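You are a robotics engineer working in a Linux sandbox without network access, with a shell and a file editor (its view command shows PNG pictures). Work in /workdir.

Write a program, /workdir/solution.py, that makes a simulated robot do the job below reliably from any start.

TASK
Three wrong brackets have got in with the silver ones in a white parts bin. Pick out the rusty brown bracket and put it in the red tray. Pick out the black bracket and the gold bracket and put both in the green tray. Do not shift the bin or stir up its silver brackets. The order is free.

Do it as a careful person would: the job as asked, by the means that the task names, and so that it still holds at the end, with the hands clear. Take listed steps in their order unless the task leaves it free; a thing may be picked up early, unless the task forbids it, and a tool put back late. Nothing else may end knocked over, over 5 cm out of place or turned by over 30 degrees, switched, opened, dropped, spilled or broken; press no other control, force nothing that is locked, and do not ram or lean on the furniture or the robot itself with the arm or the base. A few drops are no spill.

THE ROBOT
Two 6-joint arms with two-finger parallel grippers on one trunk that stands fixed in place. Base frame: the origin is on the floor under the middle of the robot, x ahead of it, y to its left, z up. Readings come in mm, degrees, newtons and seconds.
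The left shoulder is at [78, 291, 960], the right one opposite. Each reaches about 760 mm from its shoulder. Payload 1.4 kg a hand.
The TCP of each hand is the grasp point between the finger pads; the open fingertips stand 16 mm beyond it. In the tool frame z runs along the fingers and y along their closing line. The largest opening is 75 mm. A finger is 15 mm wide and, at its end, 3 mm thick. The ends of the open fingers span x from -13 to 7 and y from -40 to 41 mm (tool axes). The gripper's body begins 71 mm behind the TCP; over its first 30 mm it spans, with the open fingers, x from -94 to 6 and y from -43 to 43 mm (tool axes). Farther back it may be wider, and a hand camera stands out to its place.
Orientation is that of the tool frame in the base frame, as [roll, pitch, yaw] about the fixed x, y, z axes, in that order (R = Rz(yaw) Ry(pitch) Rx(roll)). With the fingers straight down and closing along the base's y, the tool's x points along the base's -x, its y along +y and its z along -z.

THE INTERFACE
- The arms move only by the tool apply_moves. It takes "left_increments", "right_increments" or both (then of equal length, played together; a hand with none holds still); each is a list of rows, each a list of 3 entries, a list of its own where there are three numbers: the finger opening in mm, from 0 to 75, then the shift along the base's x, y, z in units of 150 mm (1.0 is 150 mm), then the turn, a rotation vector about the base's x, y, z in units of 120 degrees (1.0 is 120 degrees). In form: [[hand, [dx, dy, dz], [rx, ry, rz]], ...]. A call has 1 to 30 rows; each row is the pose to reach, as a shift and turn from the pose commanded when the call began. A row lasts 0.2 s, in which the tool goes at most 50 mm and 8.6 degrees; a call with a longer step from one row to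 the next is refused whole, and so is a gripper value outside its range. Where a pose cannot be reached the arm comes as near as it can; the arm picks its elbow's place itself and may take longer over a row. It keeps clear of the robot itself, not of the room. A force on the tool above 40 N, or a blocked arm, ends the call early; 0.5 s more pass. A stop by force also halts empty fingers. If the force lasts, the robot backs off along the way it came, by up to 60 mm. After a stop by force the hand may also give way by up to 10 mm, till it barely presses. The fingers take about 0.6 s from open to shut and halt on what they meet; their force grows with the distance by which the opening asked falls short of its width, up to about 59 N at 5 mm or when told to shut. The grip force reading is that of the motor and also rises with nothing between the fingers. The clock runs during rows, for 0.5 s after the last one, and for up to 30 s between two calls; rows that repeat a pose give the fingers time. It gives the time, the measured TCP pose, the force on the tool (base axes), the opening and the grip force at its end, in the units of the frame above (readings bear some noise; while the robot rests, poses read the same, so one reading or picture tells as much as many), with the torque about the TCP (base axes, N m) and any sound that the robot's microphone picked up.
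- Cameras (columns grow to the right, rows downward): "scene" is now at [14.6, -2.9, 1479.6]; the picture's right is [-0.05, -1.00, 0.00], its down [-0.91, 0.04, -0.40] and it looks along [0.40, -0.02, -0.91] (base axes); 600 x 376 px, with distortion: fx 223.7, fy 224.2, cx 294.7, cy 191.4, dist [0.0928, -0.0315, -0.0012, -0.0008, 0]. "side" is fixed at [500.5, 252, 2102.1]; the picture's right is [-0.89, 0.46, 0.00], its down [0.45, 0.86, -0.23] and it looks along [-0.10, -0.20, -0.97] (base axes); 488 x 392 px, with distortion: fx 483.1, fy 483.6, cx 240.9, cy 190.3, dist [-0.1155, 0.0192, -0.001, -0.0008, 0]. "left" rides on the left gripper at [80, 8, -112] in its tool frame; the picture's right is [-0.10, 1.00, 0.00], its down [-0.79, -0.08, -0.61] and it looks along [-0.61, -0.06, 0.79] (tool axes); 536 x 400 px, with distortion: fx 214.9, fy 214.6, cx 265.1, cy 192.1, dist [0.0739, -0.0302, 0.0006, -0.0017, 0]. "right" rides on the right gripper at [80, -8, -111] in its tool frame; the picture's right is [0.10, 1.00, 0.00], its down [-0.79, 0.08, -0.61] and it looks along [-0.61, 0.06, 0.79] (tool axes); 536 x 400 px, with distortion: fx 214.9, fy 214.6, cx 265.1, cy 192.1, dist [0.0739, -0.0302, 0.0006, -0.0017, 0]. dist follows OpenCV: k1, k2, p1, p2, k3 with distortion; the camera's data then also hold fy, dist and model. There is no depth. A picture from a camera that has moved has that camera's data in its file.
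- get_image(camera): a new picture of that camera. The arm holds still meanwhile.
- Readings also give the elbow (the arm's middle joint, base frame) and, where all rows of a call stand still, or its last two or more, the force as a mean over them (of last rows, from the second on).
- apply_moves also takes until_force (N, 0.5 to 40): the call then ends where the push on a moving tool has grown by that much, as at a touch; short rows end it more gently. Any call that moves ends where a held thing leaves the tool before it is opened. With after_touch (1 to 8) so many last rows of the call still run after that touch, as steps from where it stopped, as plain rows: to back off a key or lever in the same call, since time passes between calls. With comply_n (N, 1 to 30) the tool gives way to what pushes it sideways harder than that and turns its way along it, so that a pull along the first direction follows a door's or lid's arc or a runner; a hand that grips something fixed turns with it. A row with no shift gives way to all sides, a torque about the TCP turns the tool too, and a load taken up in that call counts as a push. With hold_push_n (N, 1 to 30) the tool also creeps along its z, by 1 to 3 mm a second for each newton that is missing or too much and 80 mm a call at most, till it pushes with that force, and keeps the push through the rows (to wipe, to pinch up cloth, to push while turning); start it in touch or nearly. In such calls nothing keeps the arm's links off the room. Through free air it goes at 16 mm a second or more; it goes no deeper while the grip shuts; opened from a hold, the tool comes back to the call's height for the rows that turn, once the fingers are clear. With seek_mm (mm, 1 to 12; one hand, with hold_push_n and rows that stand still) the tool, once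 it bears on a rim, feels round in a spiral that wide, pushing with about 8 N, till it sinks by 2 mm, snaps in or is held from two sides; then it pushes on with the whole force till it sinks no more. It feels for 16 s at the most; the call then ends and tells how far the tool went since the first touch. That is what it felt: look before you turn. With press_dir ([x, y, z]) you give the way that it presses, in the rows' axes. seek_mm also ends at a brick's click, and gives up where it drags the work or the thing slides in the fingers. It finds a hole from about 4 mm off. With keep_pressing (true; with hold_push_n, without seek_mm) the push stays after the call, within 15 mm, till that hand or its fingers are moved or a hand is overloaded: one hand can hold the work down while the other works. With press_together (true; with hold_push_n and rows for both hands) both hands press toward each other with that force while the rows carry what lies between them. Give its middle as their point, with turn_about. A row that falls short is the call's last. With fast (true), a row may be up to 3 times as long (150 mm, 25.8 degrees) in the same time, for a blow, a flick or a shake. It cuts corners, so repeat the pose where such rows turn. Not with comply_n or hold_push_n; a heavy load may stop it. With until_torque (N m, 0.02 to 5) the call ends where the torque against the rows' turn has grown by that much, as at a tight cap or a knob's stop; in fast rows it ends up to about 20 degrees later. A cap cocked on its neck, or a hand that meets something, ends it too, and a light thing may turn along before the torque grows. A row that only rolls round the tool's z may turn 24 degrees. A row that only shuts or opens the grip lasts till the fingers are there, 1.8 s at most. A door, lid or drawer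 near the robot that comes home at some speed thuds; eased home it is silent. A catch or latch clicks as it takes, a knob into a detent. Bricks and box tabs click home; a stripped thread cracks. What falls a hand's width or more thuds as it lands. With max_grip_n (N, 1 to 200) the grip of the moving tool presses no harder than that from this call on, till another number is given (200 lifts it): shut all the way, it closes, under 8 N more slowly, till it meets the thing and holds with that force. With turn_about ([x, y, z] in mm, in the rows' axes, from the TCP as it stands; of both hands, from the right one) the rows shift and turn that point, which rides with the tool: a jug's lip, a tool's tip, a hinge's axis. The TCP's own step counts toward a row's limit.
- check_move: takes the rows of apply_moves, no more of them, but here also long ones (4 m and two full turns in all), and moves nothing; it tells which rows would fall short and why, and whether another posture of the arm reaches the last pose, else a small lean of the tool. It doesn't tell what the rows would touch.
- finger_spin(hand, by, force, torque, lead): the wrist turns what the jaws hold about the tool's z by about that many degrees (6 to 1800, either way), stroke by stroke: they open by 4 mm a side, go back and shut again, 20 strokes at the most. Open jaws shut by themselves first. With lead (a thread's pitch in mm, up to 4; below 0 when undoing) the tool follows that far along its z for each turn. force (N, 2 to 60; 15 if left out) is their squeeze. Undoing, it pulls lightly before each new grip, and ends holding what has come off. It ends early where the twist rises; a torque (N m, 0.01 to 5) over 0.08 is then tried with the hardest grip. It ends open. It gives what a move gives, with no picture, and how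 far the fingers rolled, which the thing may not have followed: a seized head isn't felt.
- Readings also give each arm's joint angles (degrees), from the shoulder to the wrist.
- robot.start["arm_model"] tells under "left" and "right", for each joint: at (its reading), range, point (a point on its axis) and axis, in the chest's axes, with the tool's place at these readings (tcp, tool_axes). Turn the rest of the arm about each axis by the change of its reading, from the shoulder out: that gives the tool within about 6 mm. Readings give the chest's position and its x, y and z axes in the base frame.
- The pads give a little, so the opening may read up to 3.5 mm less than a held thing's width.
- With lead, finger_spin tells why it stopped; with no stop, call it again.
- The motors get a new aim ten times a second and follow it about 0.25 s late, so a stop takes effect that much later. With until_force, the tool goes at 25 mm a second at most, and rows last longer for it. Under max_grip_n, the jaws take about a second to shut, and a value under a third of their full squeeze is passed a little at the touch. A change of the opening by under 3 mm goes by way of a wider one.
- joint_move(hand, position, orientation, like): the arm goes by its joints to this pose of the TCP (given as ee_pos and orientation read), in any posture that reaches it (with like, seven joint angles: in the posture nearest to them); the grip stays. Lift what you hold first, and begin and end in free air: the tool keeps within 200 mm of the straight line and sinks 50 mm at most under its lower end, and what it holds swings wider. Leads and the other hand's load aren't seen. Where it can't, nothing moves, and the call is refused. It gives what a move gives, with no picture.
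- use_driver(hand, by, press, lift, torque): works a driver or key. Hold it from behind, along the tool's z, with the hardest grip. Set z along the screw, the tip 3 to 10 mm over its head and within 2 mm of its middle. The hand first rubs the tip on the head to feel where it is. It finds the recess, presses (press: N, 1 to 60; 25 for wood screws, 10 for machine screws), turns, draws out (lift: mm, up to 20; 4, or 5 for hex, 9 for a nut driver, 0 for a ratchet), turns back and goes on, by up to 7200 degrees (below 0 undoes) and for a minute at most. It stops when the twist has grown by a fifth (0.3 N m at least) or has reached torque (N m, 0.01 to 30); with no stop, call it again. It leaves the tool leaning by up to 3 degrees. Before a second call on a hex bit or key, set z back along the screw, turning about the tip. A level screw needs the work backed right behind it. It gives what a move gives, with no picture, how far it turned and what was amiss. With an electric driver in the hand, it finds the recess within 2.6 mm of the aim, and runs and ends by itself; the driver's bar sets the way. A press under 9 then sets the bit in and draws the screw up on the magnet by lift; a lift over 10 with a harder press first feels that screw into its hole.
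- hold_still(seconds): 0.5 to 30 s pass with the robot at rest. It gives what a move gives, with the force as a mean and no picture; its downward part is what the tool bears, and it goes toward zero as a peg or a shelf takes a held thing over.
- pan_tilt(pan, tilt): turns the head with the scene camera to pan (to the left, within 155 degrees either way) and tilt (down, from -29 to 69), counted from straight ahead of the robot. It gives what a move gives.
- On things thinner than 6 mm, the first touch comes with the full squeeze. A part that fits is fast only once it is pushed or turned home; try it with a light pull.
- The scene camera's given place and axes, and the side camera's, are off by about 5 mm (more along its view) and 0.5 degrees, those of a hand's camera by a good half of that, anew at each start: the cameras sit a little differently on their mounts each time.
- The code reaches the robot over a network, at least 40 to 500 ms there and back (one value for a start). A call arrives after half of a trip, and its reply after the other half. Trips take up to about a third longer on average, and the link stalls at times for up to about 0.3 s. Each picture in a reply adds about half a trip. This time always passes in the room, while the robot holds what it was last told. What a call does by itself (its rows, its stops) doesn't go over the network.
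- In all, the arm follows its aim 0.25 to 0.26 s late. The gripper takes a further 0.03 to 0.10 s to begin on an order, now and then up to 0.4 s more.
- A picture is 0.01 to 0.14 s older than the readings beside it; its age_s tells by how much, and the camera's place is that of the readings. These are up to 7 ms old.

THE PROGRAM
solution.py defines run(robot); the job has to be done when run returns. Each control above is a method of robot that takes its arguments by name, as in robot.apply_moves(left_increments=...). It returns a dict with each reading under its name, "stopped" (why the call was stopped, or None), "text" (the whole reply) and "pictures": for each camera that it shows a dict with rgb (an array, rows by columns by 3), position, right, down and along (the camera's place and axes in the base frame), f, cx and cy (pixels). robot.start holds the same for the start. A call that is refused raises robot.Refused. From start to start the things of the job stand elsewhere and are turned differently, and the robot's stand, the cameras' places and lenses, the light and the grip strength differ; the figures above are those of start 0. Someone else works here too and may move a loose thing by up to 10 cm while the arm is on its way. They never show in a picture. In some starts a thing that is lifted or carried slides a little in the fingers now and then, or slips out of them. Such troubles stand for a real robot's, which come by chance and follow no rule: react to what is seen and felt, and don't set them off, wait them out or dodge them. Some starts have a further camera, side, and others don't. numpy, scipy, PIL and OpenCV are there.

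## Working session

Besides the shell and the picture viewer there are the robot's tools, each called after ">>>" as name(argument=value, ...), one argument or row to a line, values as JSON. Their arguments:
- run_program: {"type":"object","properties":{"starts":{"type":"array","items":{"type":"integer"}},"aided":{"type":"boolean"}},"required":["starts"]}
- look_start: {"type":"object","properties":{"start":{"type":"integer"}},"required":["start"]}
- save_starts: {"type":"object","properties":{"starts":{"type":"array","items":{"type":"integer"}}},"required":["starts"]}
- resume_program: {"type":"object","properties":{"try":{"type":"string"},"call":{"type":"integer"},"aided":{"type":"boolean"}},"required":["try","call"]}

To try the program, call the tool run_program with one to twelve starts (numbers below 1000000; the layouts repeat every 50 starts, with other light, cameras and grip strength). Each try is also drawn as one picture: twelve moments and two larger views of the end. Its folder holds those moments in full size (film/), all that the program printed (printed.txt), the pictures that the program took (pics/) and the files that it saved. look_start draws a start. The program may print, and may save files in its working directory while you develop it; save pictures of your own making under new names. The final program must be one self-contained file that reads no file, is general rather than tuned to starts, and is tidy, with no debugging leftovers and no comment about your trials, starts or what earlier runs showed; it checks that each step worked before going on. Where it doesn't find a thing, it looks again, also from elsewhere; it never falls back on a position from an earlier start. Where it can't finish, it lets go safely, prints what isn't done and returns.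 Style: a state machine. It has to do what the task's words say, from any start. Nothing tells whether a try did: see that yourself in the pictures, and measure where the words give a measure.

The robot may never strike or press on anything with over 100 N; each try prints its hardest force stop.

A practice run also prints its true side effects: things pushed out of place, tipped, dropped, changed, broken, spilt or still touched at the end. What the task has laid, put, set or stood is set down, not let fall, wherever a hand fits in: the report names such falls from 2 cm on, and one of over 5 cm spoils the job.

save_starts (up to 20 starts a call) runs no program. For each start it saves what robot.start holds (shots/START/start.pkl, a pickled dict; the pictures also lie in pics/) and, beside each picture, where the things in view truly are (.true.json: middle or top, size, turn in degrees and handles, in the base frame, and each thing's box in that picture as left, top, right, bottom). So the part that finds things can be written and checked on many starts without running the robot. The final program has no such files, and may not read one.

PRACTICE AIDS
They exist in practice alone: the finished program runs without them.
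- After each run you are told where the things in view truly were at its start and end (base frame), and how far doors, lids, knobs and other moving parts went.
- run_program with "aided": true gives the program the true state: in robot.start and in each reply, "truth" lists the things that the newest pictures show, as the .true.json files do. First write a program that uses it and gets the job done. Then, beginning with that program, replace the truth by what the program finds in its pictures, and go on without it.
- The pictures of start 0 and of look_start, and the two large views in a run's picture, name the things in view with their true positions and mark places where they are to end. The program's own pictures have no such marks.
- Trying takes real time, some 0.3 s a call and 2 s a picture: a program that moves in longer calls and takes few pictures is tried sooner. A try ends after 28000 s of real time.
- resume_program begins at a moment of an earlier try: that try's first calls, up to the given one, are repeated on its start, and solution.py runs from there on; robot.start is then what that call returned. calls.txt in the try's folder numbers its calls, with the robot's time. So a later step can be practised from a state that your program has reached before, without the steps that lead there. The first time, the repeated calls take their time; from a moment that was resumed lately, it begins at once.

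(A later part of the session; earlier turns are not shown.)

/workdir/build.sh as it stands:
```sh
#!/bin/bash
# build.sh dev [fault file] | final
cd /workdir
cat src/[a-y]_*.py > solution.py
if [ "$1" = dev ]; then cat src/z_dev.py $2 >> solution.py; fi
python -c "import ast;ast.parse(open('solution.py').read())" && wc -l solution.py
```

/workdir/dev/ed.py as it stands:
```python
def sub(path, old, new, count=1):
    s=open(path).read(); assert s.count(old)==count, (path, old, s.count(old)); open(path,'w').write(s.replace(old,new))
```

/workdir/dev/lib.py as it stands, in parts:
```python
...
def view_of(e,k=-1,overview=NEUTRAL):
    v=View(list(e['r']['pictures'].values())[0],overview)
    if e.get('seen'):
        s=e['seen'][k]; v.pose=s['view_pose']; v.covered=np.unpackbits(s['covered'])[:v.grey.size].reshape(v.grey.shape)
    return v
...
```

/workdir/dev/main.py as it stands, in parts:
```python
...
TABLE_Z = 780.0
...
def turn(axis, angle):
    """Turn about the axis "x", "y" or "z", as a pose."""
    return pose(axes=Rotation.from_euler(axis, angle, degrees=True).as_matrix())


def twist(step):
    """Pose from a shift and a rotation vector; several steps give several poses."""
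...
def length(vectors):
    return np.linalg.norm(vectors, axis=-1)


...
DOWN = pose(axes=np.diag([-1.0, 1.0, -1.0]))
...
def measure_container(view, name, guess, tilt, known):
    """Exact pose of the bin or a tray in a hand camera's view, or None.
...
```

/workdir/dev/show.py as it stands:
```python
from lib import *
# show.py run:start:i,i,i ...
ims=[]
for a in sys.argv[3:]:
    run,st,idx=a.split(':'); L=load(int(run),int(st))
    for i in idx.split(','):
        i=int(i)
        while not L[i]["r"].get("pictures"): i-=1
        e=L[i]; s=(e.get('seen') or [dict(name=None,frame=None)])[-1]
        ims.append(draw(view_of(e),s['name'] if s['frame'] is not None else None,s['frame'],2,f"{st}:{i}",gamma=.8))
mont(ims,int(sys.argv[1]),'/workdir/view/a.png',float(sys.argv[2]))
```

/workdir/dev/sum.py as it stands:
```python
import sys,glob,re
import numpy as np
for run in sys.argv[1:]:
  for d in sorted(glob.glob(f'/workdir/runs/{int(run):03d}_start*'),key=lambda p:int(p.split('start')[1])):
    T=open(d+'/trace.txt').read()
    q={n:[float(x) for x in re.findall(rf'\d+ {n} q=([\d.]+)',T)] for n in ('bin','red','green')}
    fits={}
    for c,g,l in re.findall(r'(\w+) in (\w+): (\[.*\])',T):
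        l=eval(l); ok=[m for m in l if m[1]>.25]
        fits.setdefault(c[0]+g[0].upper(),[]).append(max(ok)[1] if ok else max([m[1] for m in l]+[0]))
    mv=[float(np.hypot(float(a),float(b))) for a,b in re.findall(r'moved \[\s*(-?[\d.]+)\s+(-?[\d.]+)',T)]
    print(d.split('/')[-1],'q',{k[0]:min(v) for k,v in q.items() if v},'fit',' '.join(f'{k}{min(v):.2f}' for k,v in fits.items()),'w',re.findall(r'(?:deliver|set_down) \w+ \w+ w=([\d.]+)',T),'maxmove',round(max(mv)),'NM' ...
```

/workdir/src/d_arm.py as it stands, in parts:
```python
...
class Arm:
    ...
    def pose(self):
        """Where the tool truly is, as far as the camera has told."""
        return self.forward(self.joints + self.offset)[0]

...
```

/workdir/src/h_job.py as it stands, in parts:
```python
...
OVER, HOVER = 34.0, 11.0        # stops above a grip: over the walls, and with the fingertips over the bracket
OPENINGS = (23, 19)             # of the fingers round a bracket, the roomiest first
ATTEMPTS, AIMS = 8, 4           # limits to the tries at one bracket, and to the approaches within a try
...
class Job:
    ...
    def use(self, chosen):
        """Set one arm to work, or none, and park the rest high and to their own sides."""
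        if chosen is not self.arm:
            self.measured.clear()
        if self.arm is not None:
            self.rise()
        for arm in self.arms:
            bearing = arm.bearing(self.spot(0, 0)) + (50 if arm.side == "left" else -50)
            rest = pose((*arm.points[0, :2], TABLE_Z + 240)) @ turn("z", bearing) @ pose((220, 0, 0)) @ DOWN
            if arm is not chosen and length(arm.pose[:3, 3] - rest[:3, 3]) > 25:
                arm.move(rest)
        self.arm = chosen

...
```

```bash
cd /workdir; PYTHONPATH=dev python - <<'E'
from ed import sub
sub('src/h_job.py','''            rest = pose((*arm.points[0, :2], TABLE_Z + 240)) @ turn("z", bearing) @ pose((220, 0, 0)) @ DOWN
''','''            rest = pose((*arm.points[0, :2], TABLE_Z + 240)) @ turn("z", bearing) @ PARKED
''')
sub('src/h_job.py','''OPENINGS = (23, 19) ''','''PARKED = pose((230, 0, 0)) @ turn("y", -15) @ DOWN      # a hand at rest, from the axis of its arm
OPENINGS = (23, 19) ''')
E
cd dev; export OMP_NUM_THREADS=1 OPENBLAS_NUM_THREADS=1; python -c "import lib"; cat > evf.py <<'E'
from evx import *
r=np.random.default_rng(2); bad=0; n=0; ts=[]
for o in [o for o in V if o['first']]:
    s=o['e']['seen'][0]; v=view_of(o['e']); b=s['name']=='bin'
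    err=r.normal(0,1,6)*([12,12,5,2,2,3] if b else [6,6,1,.5,.5,3]); flip=b and n%2; t=time.process_time()
    f=measure_container(v,s['name'],s['frame']@twist(err)@turn('z',90*flip),5.0 if b else 1.0,False); n+=1; ts.append(time.process_time()-t)
    d=None if f is None else (round(float(length((f-s['frame'])[:3,3])),1),round(float(abs(f[:3,0]@s['frame'][:3,1])),2))
    if d is None or d[0]>2 or d[1]>.05: bad+=1; print(o['id'],s['name'],flip,d,flush=True)
print(n,bad,np.percentile(ts,[50,100]))
E
(timeout 570 python evf.py > evf.txt 2>&1 &); sleep 2; timeout 565 python reach.py 0 50 > reach.txt; cat reach.txt evf.txt
```

```text
 0  b 74 b 74 r 53 r 57 g 87 g 85 | ru: 89/ 46 go: 76/119 bl: 83/119 ||  b 70 b 90 r 74 r 92 g 56 g 39 | ru: 63/115 go: 79/ 44 bl: 72/ 44
 1  b 56 b 82 r 49 r 40 g 74 g 84 | ru: 98/ 51 go: 88/107 bl: 93/107 ||  b 78 b 79 r 53 r 55 g--  g 39 | ru: 49/ 94 go: 64/--  bl: 53/-- 
 2  b 47 b 42 r 46 r 60 g 48 g 80 | ru: 59/ 48 go: 47/ 80 bl: 48/ 76 ||  b 56 b 57 r 67 r 67 g 42 g 41 | ru: 61/ 94 go: 76/ 46 bl: 69/ 46
 3  b 84 b 82 r 41 r 41 g 76 g 89 | ru: 98/ 58 go: 88/101 bl: 94/101 ||  b 51 b 47 r 80 r 98 g--  g 42 | ru: 49/127 go: 64/--  bl: 53/-- 
 4  b 80 b 74 r 72 r 75 g 87 g 85 | ru: 89/ 44 go: 75/121 bl: 83/121 ||  b 89 b 90 r 65 r 66 g 62 g 68 | ru: 62/ 93 go: 79/ 58 bl: 72/ 58
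 5  b 70 b 70 r 39 r 60 g 56 g 63 | ru: 51/ 57 go: 57/ 57 bl: 55/ 57 ||  b 61 b 61 r 64 r 85 g--  g 39 | ru: 52/127 go: 50/--  bl: 52/-- 
 6  b 73 b 73 r 67 r 39 g 70 g 80 | ru: 89/ 55 go: 75/106 bl: 83/106 ||  b 66 b 63 r 71 r 79 g--  g 45 | ru: 62/105 go: 79/--  bl: 72/-- 
 7  b 52 b 53 r 42 r 40 g 64 g 64 | ru: 73/ 56 go: 57/ 77 bl: 66/ 77 ||  b 42 b 43 r 70 r 71 g 39 g 53 | ru: 52/103 go: 62/ 47 bl: 52/ 47
 8  b 69 b 69 r 66 r 73 g 61 g 79 | ru: 52/ 44 go: 57/105 bl: 55/100 ||  b 61 b 60 r 76 r 77 g 51 g 45 | ru: 52/117 go: 50/ 50 bl: 52/ 46
 9  b 82 b 81 r 58 r 39 g 78 g 78 | ru: 98/ 50 go: 88/100 bl: 93/100 ||  b 77 b 46 r 53 r 54 g 40 g 43 | ru: 49/ 93 go: 64/--  bl: 53/-- 
10  b 70 b 69 r 49 r 75 g 50 g 62 | ru: 51/ 49 go: 57/ 63 bl: 55/ 61 ||  b 62 b 61 r 80 r 80 g--  g 45 | ru: 52/124 go: 50/--  bl: 52/-- 
11  b 72 b 71 r 45 r 58 g 70 g 78 | ru: 89/ 50 go: 75/102 bl: 83/102 ||  b 89 b 90 r 56 r 58 g--  g 50 | ru: 62/ 87 go: 79/--  bl: 72/-- 
12  b 84 b 83 r 71 r 74 g 79 g 95 | ru: 98/ 51 go: 88/116 bl: 93/116 ||  b 53 b 47 r 54 r 56 g 46 g 58 | ru: 49/ 95 go: 64/ 45 bl: 53/ 45
13  b 56 b 56 r 60 r 55 g 63 g 54 | ru: 73/ 46 go: 58/ 71 bl: 66/ 71 ||  b 46 b 42 r 76 r 76 g 44 g 42 | ru: 52/109 go: 62/--  bl: 52/-- 
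14  b 66 b 61 r 63 r 74 g 46 g 57 | ru: 77/ 51 go: 58/ 46 bl: 68/ 46 ||  b 75 b 75 r 74 r 83 g 46 g 51 | ru: 78/108 go: 91/ 47 bl: 85/ 47
15  b 68 b 67 r 45 r 55 g 67 g 59 | ru: 84/ 52 go: 72/ 68 bl: 78/ 68 ||  b 62 b 64 r 65 r 65 g--  g 38 | ru: 50/108 go: 54/--  bl: 53/-- 
16  b 82 b 81 r 41 r 52 g 85 g 81 | ru: 98/ 50 go: 88/109 bl: 93/109 ||  b 79 b 81 r 59 r 48 g 44 g 48 | ru: 49/ 74 go: 64/--  bl: 53/-- 
17  b 43 b 43 r 71 r 47 g 71 g 77 | ru: 59/ 51 go: 47/ 83 bl: 48/ 58 ||  b 58 b 58 r 71 r 92 g 55 g 50 | ru: 61/115 go: 76/ 58 bl: 69/ 58
18  b 45 b 41 r 45 r 39 g 73 g 86 | ru: 59/ 45 go: 47/100 bl: 48/106 ||  b 56 b 56 r 68 r 85 g 71 g 74 | ru: 61/110 go: 76/ 47 bl: 69/ 47
19  b 74 b 74 r 45 r 45 g 76 g 76 | ru: 89/--  go: 76/ 83 bl: 83/ 83 ||  b 67 b 64 r 68 r 68 g 42 g 48 | ru: 62/ 96 go: 79/ 48 bl: 72/ 48
20  b 73 b 73 r 65 r 71 g 71 g 71 | ru: 89/ 53 go: 75/ 84 bl: 83/ 84 ||  b 66 b 64 r 94 r 89 g 42 g 59 | ru: 62/130 go: 79/--  bl: 72/-- 
21  b 74 b 74 r 44 r 54 g 92 g103 | ru: 89/ 44 go: 76/114 bl: 83/114 ||  b 87 b 90 r 69 r 89 g 39 g 45 | ru: 62/112 go: 79/ 56 bl: 72/ 56
22  b 66 b 86 r 39 r 44 g 78 g 95 | ru:101/ 45 go: 89/114 bl: 95/114 ||  b100 b 79 r 74 r 76 g 39 g 50 | ru: 77/100 go: 92/ 56 bl: 85/ 56
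23  b 74 b 73 r 48 r 59 g 83 g100 | ru: 89/ 55 go: 76/109 bl: 83/109 ||  b 89 b 90 r 69 r 83 g 61 g 65 | ru: 63/107 go: 79/ 48 bl: 72/ 48
24  b 75 b 74 r--  r 57 g102 g100 | ru: 89/--  go: 76/125 bl: 83/125 ||  b 86 b 65 r 64 r 68 g 61 g 65 | ru: 62/ 67 go: 79/ 44 bl: 72/ 44
25  b 73 b 72 r 68 r 39 g 91 g 88 | ru: 89/ 55 go: 75/122 bl: 83/122 ||  b 70 b 90 r 60 r 62 g 48 g 51 | ru: 62/ 90 go: 79/ 50 bl: 72/ 50
26  b 82 b 81 r 70 r 62 g 82 g 80 | ru: 98/ 77 go: 88/118 bl: 93/118 ||  b 52 b 79 r 76 r 81 g 45 g 41 | ru: 49/124 go: 64/ 44 bl: 53/ 44
27  b 67 b 67 r 60 r 63 g 82 g 98 | ru: 84/ 49 go: 72/116 bl: 78/116 ||  b 62 b 64 r 79 r 79 g 48 g 44 | ru: 50/124 go: 54/ 47 bl: 52/ 48
28  b106 b113 r 61 r 81 g 96 g106 | ru:148/107 go:140/134 bl:144/134 ||  b 52 b 60 r 55 r 45 g--  g--  | ru:--/--  go: 50/--  bl:--/-- 
29  b 74 b 73 r 43 r 43 g 72 g 78 | ru: 89/ 50 go: 75/101 bl: 83/101 ||  b 69 b 64 r 76 r 97 g 43 g 61 | ru: 62/119 go: 79/--  bl: 72/-- 
30  b 72 b 72 r 45 r 40 g 79 g 87 | ru: 89/ 48 go: 75/122 bl: 83/122 ||  b 68 b 62 r 90 r 83 g 39 g 39 | ru: 62/125 go: 79/ 57 bl: 72/ 57
31  b 73 b 72 r 52 r 60 g 62 g 62 | ru: 89/ 57 go: 76/ 79 bl: 83/ 79 ||  b 68 b 62 r 91 r 83 g 59 g 39 | ru: 62/127 go: 79/--  bl: 72/-- 
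32  b 63 b 61 r 57 r 64 g 57 g 62 | ru: 77/ 49 go: 58/ 82 bl: 68/ 82 ||  b 75 b 75 r 93 r 87 g 45 g 43 | ru: 78/129 go: 91/ 45 bl: 85/ 45
33  b 67 b 87 r 64 r 44 g 74 g 95 | ru:101/ 54 go: 89/108 bl: 95/108 ||  b 84 b 79 r 91 r 70 g 52 g 61 | ru: 77/ 96 go: 92/--  bl: 85/-- 
34  b 41 b 44 r 42 r 63 g 42 g 69 | ru: 59/--  go: 47/ 80 bl: 48/ 72 ||  b 56 b 56 r 69 r 70 g 45 g 45 | ru: 61/ 97 go: 76/ 52 bl: 69/ 52
35  b 83 b 82 r 44 r 39 g 90 g 83 | ru: 98/ 59 go: 88/126 bl: 93/126 ||  b 51 b 46 r 68 r 83 g 48 g 57 | ru: 49/115 go: 64/ 50 bl: 53/ 50
36  b 72 b 72 r 56 r 60 g 61 g 63 | ru: 89/ 49 go: 76/ 90 bl: 83/ 90 ||  b 91 b 91 r 89 r 86 g 41 g 46 | ru: 62/125 go: 79/--  bl: 72/-- 
37  b 66 b106 r 51 r 55 g 89 g 87 | ru:101/ 81 go: 89/127 bl: 95/127 ||  b 83 b 79 r 96 r 94 g 52 g 40 | ru: 77/133 go: 92/ 52 bl: 85/ 52
38  b 97 b 77 r 41 r 48 g 73 g 74 | ru: 90/ 45 go: 74/100 bl: 82/100 ||  b 69 b 87 r 64 r 66 g 64 g 70 | ru: 91/ 93 go:103/ 49 bl: 97/ 49
39  b 61 b 68 r--  r--  g 54 g 40 | ru: 57/--  go:--/--  bl: 46/ 93 ||  b101 b110 r 97 r105 g 78 g 77 | ru:132/143 go:142/ 91 bl:138/ 91
40  b 74 b 73 r 50 r 38 g 72 g 72 | ru: 89/ 58 go: 75/ 83 bl: 83/ 83 ||  b 86 b 89 r 90 r 86 g 60 g 46 | ru: 62/128 go: 79/ 49 bl: 72/ 49
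41  b 55 b 56 r 51 r 59 g 72 g 87 | ru: 73/ 52 go: 58/110 bl: 66/110 ||  b 40 b 41 r 83 r 81 g 44 g 75 | ru: 52/128 go: 62/ 45 bl: 52/ 45
42  b 74 b 74 r 48 r 61 g 90 g 87 | ru: 89/--  go: 76/125 bl: 83/125 ||  b 89 b 90 r 69 r 55 g 41 g 51 | ru: 62/ 71 go: 79/ 45 bl: 72/ 45
43  b 68 b 68 r 55 r 63 g 83 g 60 | ru: 84/ 57 go: 72/ 65 bl: 78/ 65 ||  b 62 b 65 r 59 r 60 g--  g 40 | ru: 50/110 go: 54/--  bl: 52/-- 
44  b 95 b 94 r 59 r 50 g 69 g 67 | ru:110/ 59 go:100/106 bl:106/106 ||  b 63 b 62 r100 r 96 g 46 g 43 | ru: 58/138 go: 78/ 50 bl: 69/ 50
45  b 55 b 55 r 41 r 40 g 73 g 76 | ru: 73/ 49 go: 58/ 54 bl: 66/ 54 ||  b 41 b 41 r 63 r 85 g 43 g 45 | ru: 52/116 go: 62/--  bl: 52/-- 
46  b 54 b 54 r 71 r 42 g 71 g 87 | ru: 73/ 56 go: 57/111 bl: 66/111 ||  b 45 b 41 r 75 r 75 g 52 g 60 | ru: 52/108 go: 62/ 53 bl: 52/ 53
47  b 73 b 73 r 50 r 59 g 84 g 99 | ru: 89/ 56 go: 75/119 bl: 83/119 ||  b 69 b 65 r 71 r 90 g 54 g 45 | ru: 62/115 go: 79/ 52 bl: 72/ 52
48  b 73 b 72 r 52 r 57 g 66 g 67 | ru: 89/ 46 go: 76/ 85 bl: 83/ 85 ||  b 70 b 90 r 61 r 83 g 55 g 64 | ru: 62/108 go: 79/--  bl: 72/-- 
49  b 66 b 61 r 44 r 63 g 94 g 87 | ru: 77/--  go: 59/126 bl: 68/126 ||  b 74 b 74 r 79 r 79 g 74 g 43 | ru: 78/105 go: 91/ 49 bl: 85/ 49
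78 0 [0.52 5.48]
```

```bash
cd /workdir; cp -r src src_35; ./build.sh dev
```

```text
1452 solution.py
```

>>> run_program(
  starts=[116,210,215,27,28,39],
)

```text
start 116: the program ran to its end; ended at 212 s after 88 calls; force stops 0; side effects: none; picture: runs/035_start116/film.png
truly, at the start (base frame, mm): black bracket middle [426.0, 70.0, 824.0], turned 0.0 degrees; pass tray middle [401.0, 321.0, 794.0], turned 2.0 degrees; yellow zinc bracket middle [426.0, 43.0, 824.0], turned 0.0 degrees; rusty bracket middle [426.0, 97.0, 824.0], turned 0.0 degrees; reject tray middle [537.0, -88.0, 794.0], turned 127.0 degrees; steel bracket middle [474.0, 107.0, 824.0], turned -179.0 degrees; steel bracket middle [478.0, 91.0, 824.0], turned 177.0 degrees; white parts bin middle [450.0, 70.0, 813.0], turned -90.0 degrees; steel bracket middle [467.0, 62.0, 824.0], turned 117.0 degrees; steel bracket middle [474.0, 31.0, 826.0], turned -13.0 degrees; steel bracket middle [475.0, 62.0, 827.0], turned 165.0 degrees; steel bracket middle [473.0, 48.0, 829.0], turned 153.0 degrees; steel bracket middle [485.0, 76.0, 826.0], turned -93.0 degrees; steel bracket middle [492.0, 53.0, 831.0], turned 85.0 degrees; steel bracket middle [621.0, 324.0, 784.0], turned -26.0 degrees
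truly, at the end (base frame, mm): black bracket middle [381.0, 321.0, 788.0], turned 50.0 degrees; pass tray middle [401.0, 321.0, 794.0], turned 2.0 degrees; yellow zinc bracket middle [423.0, 324.0, 788.0], turned 78.0 degrees; rusty bracket middle [599.0, -115.0, 789.0], turned 17.0 degrees; reject tray middle [595.0, -114.0, 794.0], turned 127.0 degrees; steel bracket middle [474.0, 107.0, 824.0], turned -179.0 degrees; steel bracket middle [478.0, 91.0, 824.0], turned 177.0 degrees; white parts bin middle [450.0, 70.0, 813.0], turned -90.0 degrees; steel bracket middle [485.0, 76.0, 826.0], turned -93.0 degrees; steel bracket middle [467.0, 62.0, 824.0], turned 118.0 degrees; steel bracket middle [475.0, 62.0, 827.0], turned 165.0 degrees; steel bracket middle [621.0, 390.0, 783.0], turned 8.0 degrees; steel bracket middle [621.0, 324.0, 784.0], turned -26.0 degrees; steel bracket middle [472.0, 51.0, 829.0], turned 153.0 degrees; steel bracket middle [473.0, 48.0, 829.0], turned 153.0 degrees; steel bracket middle [492.0, 53.0, 831.0], turned 86.0 degrees
89 calls; {'survey': 1, 'approach': 3, 'grasp': 3, 'deliver': 3}

start 210: the program ran to its end; ended at 224 s after 91 calls; force stops 0; side effects: none; picture: runs/035_start210/film.png
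truly, at the start (base frame, mm): black bracket middle [526.0, 20.0, 824.0], turned 0.0 degrees; pass tray middle [536.0, 272.0, 794.0], turned 178.0 degrees; yellow zinc bracket middle [526.0, -7.0, 824.0], turned 0.0 degrees; rusty bracket middle [526.0, 47.0, 824.0], turned 0.0 degrees; reject tray middle [466.0, -232.0, 794.0], turned 113.0 degrees; steel bracket middle [574.0, -19.0, 826.0], turned -13.0 degrees; steel bracket middle [573.0, -2.0, 829.0], turned 153.0 degrees; steel bracket middle [572.0, 1.0, 829.0], turned 153.0 degrees; white parts bin middle [550.0, 20.0, 813.0], turned -90.0 degrees; steel bracket middle [575.0, 12.0, 827.0], turned 165.0 degrees; steel bracket middle [574.0, 57.0, 824.0], turned -179.0 degrees; steel bracket middle [578.0, 41.0, 824.0], turned 177.0 degrees; steel bracket middle [592.0, 3.0, 831.0], turned 85.0 degrees; steel bracket middle [585.0, 26.0, 826.0], turned -93.0 degrees
truly, at the end (base frame, mm): black bracket middle [516.0, 272.0, 788.0], turned -1.0 degrees; pass tray middle [536.0, 272.0, 794.0], turned 178.0 degrees; yellow zinc bracket middle [558.0, 271.0, 788.0], turned 75.0 degrees; rusty bracket middle [469.0, -237.0, 789.0], turned -52.0 degrees; reject tray middle [466.0, -232.0, 794.0], turned 113.0 degrees
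92 calls; {'survey': 1, 'approach': 3, 'grasp': 3, 'deliver': 3}

start 215: the program ran to its end; ended at 175 s after 84 calls; force stops 0; side effects: none; picture: runs/035_start215/film.png
truly, at the start (base frame, mm): black bracket middle [476.0, 70.0, 824.0], turned 0.0 degrees; pass tray middle [563.0, 270.0, 794.0], turned 68.0 degrees; yellow zinc bracket middle [476.0, 43.0, 824.0], turned 0.0 degrees; rusty bracket middle [476.0, 97.0, 824.0], turned 0.0 degrees; reject tray middle [453.0, -74.0, 794.0], turned -115.0 degrees; steel bracket middle [524.0, 107.0, 824.0], turned -179.0 degrees; white parts bin middle [500.0, 70.0, 813.0], turned -90.0 degrees; steel bracket middle [528.0, 91.0, 824.0], turned 177.0 degrees; steel bracket middle [517.0, 62.0, 824.0], turned 117.0 degrees; steel bracket middle [525.0, 62.0, 827.0], turned 165.0 degrees; steel bracket middle [522.0, 51.0, 829.0], turned 153.0 degrees; steel bracket middle [524.0, 31.0, 826.0], turned -13.0 degrees; steel bracket middle [523.0, 48.0, 829.0], turned 153.0 degrees; steel bracket middle [535.0, 76.0, 826.0], turned -93.0 degrees; steel bracket middle [542.0, 53.0, 831.0], turned 85.0 degrees
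truly, at the end (base frame, mm): black bracket middle [555.0, 251.0, 788.0], turned -22.0 degrees; pass tray middle [563.0, 270.0, 794.0], turned 68.0 degrees; yellow zinc bracket middle [573.0, 287.0, 789.0], turned -25.0 degrees; rusty bracket middle [455.0, -76.0, 788.0], turned -45.0 degrees; reject tray middle [453.0, -74.0, 794.0], turned -115.0 degrees; steel bracket middle [524.0, 107.0, 824.0], turned -179.0 degrees; steel bracket middle [528.0, 91.0, 824.0], turned 177.0 degrees; white parts bin middle [500.0, 70.0, 813.0], turned -90.0 degrees; steel bracket middle [535.0, 76.0, 826.0], turned -93.0 degrees; steel bracket middle [517.0, 62.0, 824.0], turned 118.0 degrees; steel bracket middle [525.0, 62.0, 827.0], turned 165.0 degrees; steel bracket middle [522.0, 51.0, 829.0], turned 153.0 degrees; steel bracket middle [523.0, 48.0, 829.0], turned 153.0 degrees
85 calls; {'survey': 1, 'approach': 3, 'grasp': 3, 'deliver': 3}

start 27: the program ran to its end; ended at 187 s after 86 calls; force stops 0; side effects: none; picture: runs/035_start27/film.png
truly, at the start (base frame, mm): black bracket middle [476.0, 70.0, 824.0], turned 0.0 degrees; pass tray middle [413.0, 273.0, 794.0], turned -130.0 degrees; yellow zinc bracket middle [476.0, 43.0, 824.0], turned 0.0 degrees; rusty bracket middle [476.0, 97.0, 824.0], turned 0.0 degrees; reject tray middle [459.0, -188.0, 794.0], turned -166.0 degrees; steel bracket middle [524.0, 107.0, 824.0], turned -179.0 degrees; white parts bin middle [500.0, 70.0, 813.0], turned -90.0 degrees; steel bracket middle [528.0, 91.0, 824.0], turned 177.0 degrees; steel bracket middle [517.0, 62.0, 824.0], turned 117.0 degrees; steel bracket middle [525.0, 62.0, 827.0], turned 165.0 degrees; steel bracket middle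 [522.0, 51.0, 829.0], turned 153.0 degrees; steel bracket middle [523.0, 48.0, 829.0], turned 153.0 degrees; steel bracket middle [535.0, 76.0, 826.0], turned -93.0 degrees; steel bracket middle [524.0, 31.0, 826.0], turned -13.0 degrees; steel bracket middle [527.0, 32.0, 824.0], turned -11.0 degrees; steel bracket middle [542.0, 53.0, 831.0], turned 85.0 degrees
truly, at the end (base frame, mm): black bracket middle [400.0, 255.0, 788.0], turned -49.0 degrees; pass tray middle [413.0, 273.0, 794.0], turned -130.0 degrees; yellow zinc bracket middle [432.0, 286.0, 788.0], turned -28.0 degrees; rusty bracket middle [459.0, -186.0, 788.0], turned 22.0 degrees; reject tray middle [459.0, -188.0, 794.0], turned -166.0 degrees; steel bracket middle [524.0, 107.0, 824.0], turned -179.0 degrees; steel bracket middle [528.0, 91.0, 824.0], turned 177.0 degrees; white parts bin middle [500.0, 70.0, 813.0], turned -90.0 degrees; steel bracket middle [535.0, 76.0, 826.0], turned -93.0 degrees; steel bracket middle [517.0, 62.0, 824.0], turned 118.0 degrees; steel bracket middle [525.0, 62.0, 827.0], turned 165.0 degrees; steel bracket middle [522.0, 51.0, 829.0], turned 153.0 degrees; steel bracket middle [523.0, 48.0, 829.0], turned 153.0 degrees
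truly, parts that move: lamp button slides from 0 (shut) to 2 (open) mm: -0 at the start, -0 to -0 on the way, -0 at the end
87 calls; {'survey': 1, 'approach': 3, 'grasp': 3, 'deliver': 3}

start 28: the program ran to its end; ended at 211 s after 91 calls; force stops 0; side effects: none; picture: runs/035_start28/film.png
truly, at the start (base frame, mm): black bracket middle [287.0, 315.0, 824.0], turned 45.0 degrees; pass tray middle [136.0, 537.0, 794.0], turned -118.0 degrees; yellow zinc bracket middle [306.0, 296.0, 824.0], turned 45.0 degrees; rusty bracket middle [268.0, 334.0, 824.0], turned 45.0 degrees; reject tray middle [409.0, 93.0, 794.0], turned 132.0 degrees; steel bracket middle [334.0, 334.0, 829.0], turned -162.0 degrees; steel bracket middle [322.0, 339.0, 824.0], turned 162.0 degrees; steel bracket middle [336.0, 333.0, 829.0], turned -162.0 degrees; steel bracket middle [327.0, 345.0, 827.0], turned -150.0 degrees; steel bracket middle [295.0, 376.0, 824.0], turned -134.0 degrees; steel bracket middle [309.0, 366.0, 824.0], turned -138.0 degrees; steel bracket middle [324.0, 361.0, 826.0], turned -48.0 degrees; steel bracket middle [346.0, 350.0, 831.0], turned 130.0 degrees; steel bracket middle [349.0, 322.0, 826.0], turned 32.0 degrees; steel bracket middle [350.0, 325.0, 824.0], turned 34.0 degrees; white parts bin middle [304.0, 332.0, 813.0], turned -45.0 degrees
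truly, at the end (base frame, mm): black bracket middle [126.0, 519.0, 788.0], turned 151.0 degrees; pass tray middle [136.0, 537.0, 794.0], turned -118.0 degrees; yellow zinc bracket middle [144.0, 557.0, 788.0], turned 151.0 degrees; rusty bracket middle [413.0, 91.0, 789.0], turned -29.0 degrees; reject tray middle [409.0, 93.0, 794.0], turned 132.0 degrees; steel bracket middle [295.0, 376.0, 824.0], turned -134.0 degrees; steel bracket middle [309.0, 366.0, 824.0], turned -138.0 degrees; steel bracket middle [325.0, 361.0, 826.0], turned -48.0 degrees; steel bracket middle [246.0, 633.0, 784.0], turned 19.0 degrees; steel bracket middle [327.0, 344.0, 827.0], turned -150.0 degrees; steel bracket middle [322.0, 339.0, 824.0], turned 163.0 degrees; steel bracket middle [346.0, 350.0, 831.0], turned 131.0 degrees; steel bracket middle [334.0, 334.0, 829.0], turned -162.0 degrees; steel bracket middle [336.0, 333.0, 829.0], turned -162.0 degrees; white parts bin middle [304.0, 332.0, 813.0], turned -45.0 degrees; steel bracket middle [336.0, 619.0, 784.0], turned -40.0 degrees
truly, parts that move: right cupboard left door turns from 0 (shut) to 100 (open) degrees: 0 at the start, 0 to 0 on the way, 0 at the end
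92 calls; {'survey': 1, 'approach': 3, 'grasp': 3, 'deliver': 3}

start 39: the program ran to its end; ended at 197 s after 82 calls; force stops 0; side effects: none; picture: runs/035_start39/film.png
truly, at the start (base frame, mm): black bracket middle [315.0, -287.0, 824.0], turned -45.0 degrees; pass tray middle [429.0, -90.0, 794.0], turned 68.0 degrees; yellow zinc bracket middle [296.0, -306.0, 824.0], turned -45.0 degrees; rusty bracket middle [335.0, -268.0, 824.0], turned -45.0 degrees; reject tray middle [209.0, -499.0, 794.0], turned -16.0 degrees; steel bracket middle [322.0, -349.0, 826.0], turned -58.0 degrees; steel bracket middle [333.0, -336.0, 829.0], turned 108.0 degrees; steel bracket middle [335.0, -334.0, 829.0], turned 108.0 degrees; steel bracket middle [325.0, -350.0, 824.0], turned -56.0 degrees; steel bracket middle [339.0, -322.0, 824.0], turned 72.0 degrees; steel bracket middle [345.0, -327.0, 827.0], turned 120.0 degrees; steel bracket middle [350.0, -346.0, 831.0], turned 40.0 degrees; steel bracket middle [362.0, -324.0, 826.0], turned -138.0 degrees; white parts bin middle [332.0, -304.0, 813.0], turned -135.0 degrees; steel bracket middle [367.0, -309.0, 824.0], turned 132.0 degrees; steel bracket middle [376.0, -295.0, 824.0], turned 136.0 degrees
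truly, at the end (base frame, mm): black bracket middle [423.0, -108.0, 788.0], turned -32.0 degrees; pass tray middle [429.0, -90.0, 794.0], turned 68.0 degrees; yellow zinc bracket middle [437.0, -69.0, 788.0], turned -12.0 degrees; rusty bracket middle [209.0, -500.0, 788.0], turned -97.0 degrees; reject tray middle [209.0, -499.0, 794.0], turned -16.0 degrees; steel bracket middle [322.0, -349.0, 826.0], turned -58.0 degrees; steel bracket middle [325.0, -350.0, 824.0], turned -56.0 degrees; steel bracket middle [333.0, -336.0, 829.0], turned 108.0 degrees; steel bracket middle [334.0, -334.0, 829.0], turned 108.0 degrees; steel bracket middle [350.0, -346.0, 831.0], turned 41.0 degrees; steel bracket middle [345.0, -327.0, 827.0], turned 120.0 degrees; steel bracket middle [339.0, -322.0, 824.0], turned 73.0 degrees; steel bracket middle [361.0, -324.0, 826.0], turned -138.0 degrees; white parts bin middle [332.0, -304.0, 813.0], turned -135.0 degrees; steel bracket middle [366.0, -309.0, 824.0], turned 132.0 degrees; steel bracket middle [376.0, -295.0, 824.0], turned 136.0 degrees
truly, parts that move: lamp button slides from 0 (shut) to 2 (open) mm: -0 at the start, -0 to -0 on the way, -0 at the end; right cupboard left door turns from 0 (shut) to 100 (open) degrees: 0 at the start, 0 to 0 on the way, 0 at the end; lamp head turns from -30 (shut) to 45 (open) degrees: 45 at the start, 45 to 45 on the way, 45 at the end
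83 calls; {'survey': 1, 'approach': 3, 'grasp': 3, 'deliver': 3}
```

```bash
cd /workdir; python dev/sum.py 35; sed -n 1,40p runs/035_start116/trace.txt | cut -c1-170; echo; grep -E "^\[|red q|NOT" runs/035_start210/trace.txt | cut -c1-150 | head -30
```

```text
035_start27 q {'b': 0.68, 'r': 0.79, 'g': 0.83} fit gB0.65 bB0.69 rB0.33 rR0.81 gG0.72 bG0.72 w ['13.6', '13.6', '13.4', '13.4', '13.4', '13.4'] maxmove 13 NM 0 steerF 0 !! 0 snd 0
035_start28 q {'b': 0.78, 'r': 0.93, 'g': 0.89} fit gB0.63 bB0.65 rB0.62 rR0.60 gG0.80 bG0.66 w ['13.6', '13.6', '13.6', '13.6', '13.5', '13.5'] maxmove 9 NM 0 steerF 0 !! 0 snd 0
035_start39 q {'b': 0.71, 'r': 0.83, 'g': 0.87} fit gB0.69 bB0.64 rB0.58 rR0.56 gG0.57 bG0.54 w ['13.4', '13.4', '13.6', '13.6', '13.6', '13.6'] maxmove 14 NM 0 steerF 0 !! 0 snd 0
035_start116 q {'b': 0.77, 'r': 0.84, 'g': 0.89} fit gB0.66 bB0.64 rB0.46 rR0.86 gG0.82 bG0.65 w ['13.1', '13.0', '13.6', '13.5', '13.3', '13.3'] maxmove 57 NM 0 steerF 0 !! 0 snd 0
035_start210 q {'b': 0.7, 'r': 0.79, 'g': 0.62} fit gB0.83 bB0.44 rB0.50 rR0.87 gG0.80 bG0.49 w ['13.4', '13.4', '13.4', '13.4', '13.2', '13.2'] maxmove 25 NM 1 steerF 1 !! 0 snd 0
035_start215 q {'b': 0.72, 'r': 0.79, 'g': 0.88} fit gB0.75 bB0.64 rB0.52 rR0.58 gG0.33 bG0.44 w ['13.4', '13.4', '13.5', '13.5', '13.8', '13.7'] maxmove 16 NM 0 steerF 0 !! 0 snd 0
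[1 t=0.0] survey None None w=None
      1 move left to [ 244.2  438.1 1020.0] err [-0.7  0.8  1.0  0.4 -0.1  0.3] trail [-0.14, -0.56, 0.52, -0.34, 0.05, 0.15]
      2 move right to [ 288.0 -269.2 1020.0] err [-0.8 -1.3  0.8 -0.6 -0.2 -0.2] trail [-0.32, -0.54, 0.48, -0.52, -0.26, 0.12]
[5 t=8.8] choose None None w=None
      5 move left to [ 278.5  372.4 1020.0] err [ 0.9 -1.0 -4.0 -0.6  0.7 -0.2] trail [0.16, 0.0, 0.28, -0.21, 0.03, 0.36]
[6 t=12.4] scout rusty right w=75.0
      7 move right to [417.3  33.4 973.7] err [-0.3 -0.9 -1.2 -0.2  0.3 -0.2] trail [0.24, 0.7, -0.55, 0.23, 0.22, 0.11]
    8 bin q=0.78 moved [-5.3 15.5  2.5] offset [ 0.0  0.2  0.1  0.8 -0.1  0.0] tool [414.2  30.1 969.5]
      9 move right to [ 531.3 -101.6  888.9] err [-1.4 -0.7 -4.0 -0.2  0.5  0.3] trail [-0.21, 0.52, 0.1, -0.34, -0.28, 0.48]
    10 red q=0.93 moved [56.7 -9.4  2.1] offset [ 0.0 -0.0  0.0  1.1 -0.0  0.0] tool [ 529.4 -102.8  887.2]
      11 move right to [ 564.3 -111.7  910.9] err [-0.0  0.2 -2.2 -0.1  0.1 -0.1] trail [0.17, 0.53, -0.76, 0.56, 0.14, 0.22]
    12 red q=0.85 moved [0.3 4.7 0.1] offset [ 0.0  0.0  0.0  0.8 -0.5  0.2] tool [ 565.0 -109.6  908.4]
[13 t=33.9] locate rusty right w=23.3
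      13 move right to [428.0  60.9 910.6] err [-0.8  0.3  1.5  0.1  0.1 -0.0] trail [0.17, -0.64, 0.58, -0.71, -0.19, 0.19]
    14 bin q=0.84 moved [-2.1 -3.2  0.1] offset [ 0.0  0.2  0.1  1.3 -0.0  0.0] tool [426.3  58.1 909.8]
      gold in bin: [(840, 0.81, [-24.2, -27.2, -21.5], -2, 1.0), (849, 0.84, [-24.2, -27.2, -21.5], 0, 1.0)]
      black in bin: [(676, 0.66, [-24.2, -0.2, -21.5], -2, 1.0), (602, 0.56, [-22.0, -0.2, -21.5], -2, 1.0)]
      rusty in bin: [(802, 0.76, [-23.5, 27.5, -21.5], -2, 1.0), (727, 0.68, [-22.0, 27.5, -21.5], -4, 1.0)]
[15 t=38.3] approach rusty right w=23.3
      15 move right to [415.6 101.7 873.4] err [ 0.5  1.0  0.6  0.3 -0.2 -0.1] trail [0.17, -0.59, 0.37, -0.25, 0.22, 0.15]
[16 t=46.8] confirm rusty right w=23.3
    16 bin q=0.78 moved [ 2.1  0.6 -0.3] offset [0.0 0.3 0.2 0.9 0.2 0.1] tool [417.4 103.3 873.3]
      rusty in bin: [(518, 0.46, [-24.2, 26.8, -21.5], 2, 1.0), (430, 0.62, [-13.0, 27.5, -21.9], 4, 0.9)]
[17 t=46.8] grasp rusty right w=23.3
      17 move right to [417.8 102.4 850.4] err [ 0.2 -0.6 -4.3 -0.1  0.1 -0.2] trail [-0.17, 0.35, -0.05, 0.08, -0.31, 0.11]
    18 bin q=0.78 moved [ 1.1 -2.1  0.0] offset [0.0 0.2 0.2 1.1 0.3 0.0] tool [417.8 101.1 846.4]
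    steer bin 11.0 True [-1.1  0.9 -4.0 -0.3  0.2 -0.1]
      19 move right to [418.9 100.3 839.4] err [-0.9  0.3  0.6 -0.0  0.1  0.1] trail [-0.29, -0.61, 0.32, -0.4, -0.25, 0.2]
    20 bin q=0.77 moved [ 0.3 -0.5 -0.1] offset [0.0 0.3 0.2 1.0 0.3 0.0] tool [418.3 100.6 839.3]
    steer bin 0 True [-1.0  0.8 -0.1 -0.1  0.0  0.1]
[22 t=55.1] deliver rusty right w=13.1
      22 move right to [418.5 100.4 889.4] err [ 0.7  0.1  2.4  0.2  0.1 -0.1] trail [-0.13, 0.17, 0.59, -0.39, -0.05, 0.12]
      23 move right to [ 592.5 -106.7  840.3] err [ 1.2 -0.7  0.5 -0.0 -0.1  0.1] trail [-0.14, 0.16, 0.75, -0.48, -0.27, 0.33]
      24 move right to [ 592.5 -106.7  840.3] err [-0.3  1.6  0.1  0.1  0.0  0.2] trail [0.05, -0.76, 0.74, -0.52, -0.13, 0.29]
    25 red q=0.87 moved [-4.4 -5.0 -0.2] offset [-0.0  0.1  0.1  1.4 -0.2  0.3] tool [ 590.5 -103.7  841.9]
      26 move right to [ 588.0 -111.7  840.2] err [-2.5  0.1 -6.2 -0.1  0.6 -0.1] trail [-0.27, -0.84, -0.29, 0.1, 0.24, 0.09]
    27 red q=0.88 moved [ 0.3 -1.6 -0.4] offset [ 0.0  0.1  0.1  1.4 -0.5  0.4] tool [ 585.4 -110.7  834.5]
      28 move right to [ 588.3 -113.3  840.3] err [-0.7 -0.5  1.1 -0.1  0.3  0.0] trail [-0.19, -0.86, 0.29, -0.56, 0.26, 0.24]
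    29 red q=0.89 moved [-0.2  0.1 -0.1] offset [ 0.0  0.1  0.1  1.4 -0.6  0.5] tool [ 587.6 -113.4  841.3]
    steer red 34.0 True [-0.6 -0.3  1.0  0.0  0.3  0.1]

[1 t=0.0] survey None None w=None
[5 t=8.4] choose None None w=None
[6 t=11.0] scout rusty left w=75.0
    10 red q=0.96 moved [ -5.0 -16.6  -4.9] offset [ 0.0  0.1  0.0 -0.5 -3.2  1.9] tool [ 432.7 -181.5  891.2]
[11 t=25.4] locate rusty left w=22.9
[13 t=30.3] approach rusty left w=22.9
[14 t=40.0] confirm rusty left w=22.9
[15 t=40.0] grasp rusty left w=22.9
[20 t=48.5] deliver rusty left w=13.4
    23 red NOT MEASURED
    26 red q=0.97 moved [3.6 4.6 0.5] offset [ 0.0  0.1  0.0 -0.8 -2.5  1.7] tool [ 435.5 -167.8  922.1]
    29 red q=0.82 moved [-1.6 -1.6  0.3] offset [ 0.0  0.3  0.1 -0.4 -3.3  2.6] tool [ 457.6 -234.9  838.2]
    31 red q=0.83 moved [-0.6 -0.7 -0.1] offset [ 0.0  0.4  0.2 -0.5 -3.4  2.8] tool [ 459.8 -236.4  842.3]
[32 t=74.7] set_down rusty left w=13.4
    34 red q=0.79 moved [-1.3 -0.4  0.2] offset [ 0.0  0.3  0.1 -0.3 -3.6  2.9] tool [ 458.7 -236.3  809.7]
[36 t=81.6] locate rusty left w=23.5
    38 red q=0.93 moved [ 1.3 -3.6 -0.2] offset [ 0.0  0.3  0.2 -1.0 -3.2  2.6] tool [ 427.2 -197.1  892.7]
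[39 t=87.2] choose rusty left w=23.5
[39 t=87.2] scout gold left w=23.5
[41 t=94.7] locate gold left w=23.5
[43 t=100.4] approach gold left w=23.5
[44 t=110.1] confirm gold left w=23.5
[45 t=110.1] grasp gold left w=23.5
[52 t=123.0] deliver gold left w=13.4
[58 t=134.9] set_down gold left w=13.4
[62 t=141.9] locate gold left w=23.5
[65 t=150.8] choose gold left w=23.5
[65 t=150.8] scout black left w=23.5
[65 t=150.8] locate black left w=23.5
[67 t=157.5] approach black left w=23.5
```

View /workdir/runs/035_start210/film.png

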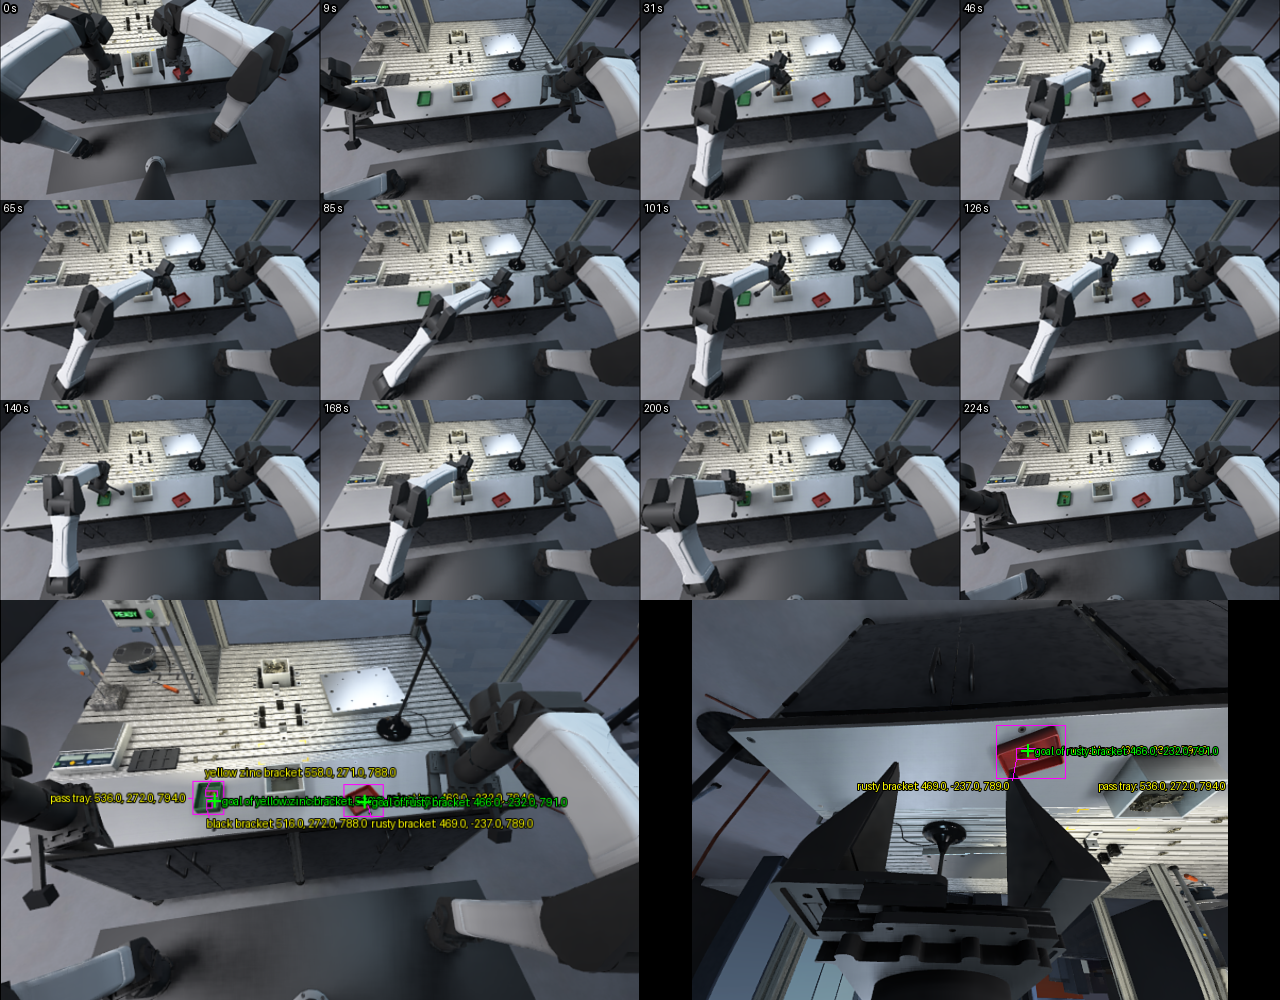

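```bash
cd /workdir; sed -n '/^\[20 t/,/^\[36 t/p' runs/035_start210/trace.txt | cut -c1-190; cd dev;  python show.py 3 0.85 35:210:23,26,29
```

```text
[20 t=48.5] deliver rusty left w=13.4
      20 move left to [528.5  38.0 889.4] err [-0.1 -0.0 -0.6  0.0  0.3  0.2] trail [0.07, 0.17, 0.34, -0.46, 0.17, 0.03]
      21 move left to [ 458.4 -240.0  844.7] err [-1.0  1.1  2.1 -0.2 -0.0 -0.1] trail [0.15, 1.37, -1.32, 0.7, -0.13, 0.22]
      22 move left to [ 458.4 -240.0  844.7] err [-1.7  1.0 -2.5  0.2  0.1 -0.1] trail [0.07, 1.15, -1.29, 0.56, 0.12, 0.19]
    23 red NOT MEASURED
    steer red 34.0 False [-1.7  1.0 -2.5  0.2  0.1 -0.1]
      24 move left to [ 456.8 -238.9  893.4] err [  0.3   0.9 -11.5   0.7   0.6   0.0] trail [0.15, -0.63, 0.51, -0.34, 0.18, 0.2]
      25 move left to [ 437.4 -169.0  927.9] err [-0.2 -0.2 -2.1  0.1  0.1 -0.1] trail [-0.22, -0.84, -0.0, 0.19, -0.22, 0.28]
    26 red q=0.97 moved [3.6 4.6 0.5] offset [ 0.0  0.1  0.0 -0.8 -2.5  1.7] tool [ 435.5 -167.8  922.1]
      27 move left to [ 461.9 -235.4  844.7] err [ 1.0 -1.1  5.6 -0.4 -0.2  0.1] trail [0.15, 0.71, 0.51, -0.19, 0.1, 0.08]
      28 move left to [ 461.9 -235.4  844.7] err [-0.7  0.6 -2.8  0.2  0.1  0.1] trail [0.11, 0.52, -0.19, 0.21, -0.02, 0.07]
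    29 red q=0.82 moved [-1.6 -1.6  0.3] offset [ 0.0  0.3  0.1 -0.4 -3.3  2.6] tool [ 457.6 -234.9  838.2]
      30 move left to [ 460.3 -237.1  844.7] err [-0.1  1.1 -1.5  0.3  0.3 -0.2] trail [0.28, -0.9, -0.03, -0.47, 0.49, 0.29]
    31 red q=0.83 moved [-0.6 -0.7 -0.1] offset [ 0.0  0.4  0.2 -0.5 -3.4  2.8] tool [ 459.8 -236.4  842.3]
    steer red 34.0 True [ 0.1  1.3 -2.4  0.1  0.5 -0.1]
[32 t=74.7] set_down rusty left w=13.4
      32 move left to [ 459.7 -237.8  819.6] err [0.5 1.2 0.7 0.3 0.0 0.0] trail [0.27, 0.59, 0.28, -0.47, 0.23, 0.34]
      33 move left to [ 459.7 -237.8  810.6] err [-0.6  1.5 -1.8  0.2  0.1  0.1] trail [0.2, 0.74, -0.59, 0.24, 0.09, 0.17]
    34 red q=0.79 moved [-1.3 -0.4  0.2] offset [ 0.0  0.3  0.1 -0.3 -3.6  2.9] tool [ 458.7 -236.3  809.7]
[36 t=81.6] locate rusty left w=23.5
```

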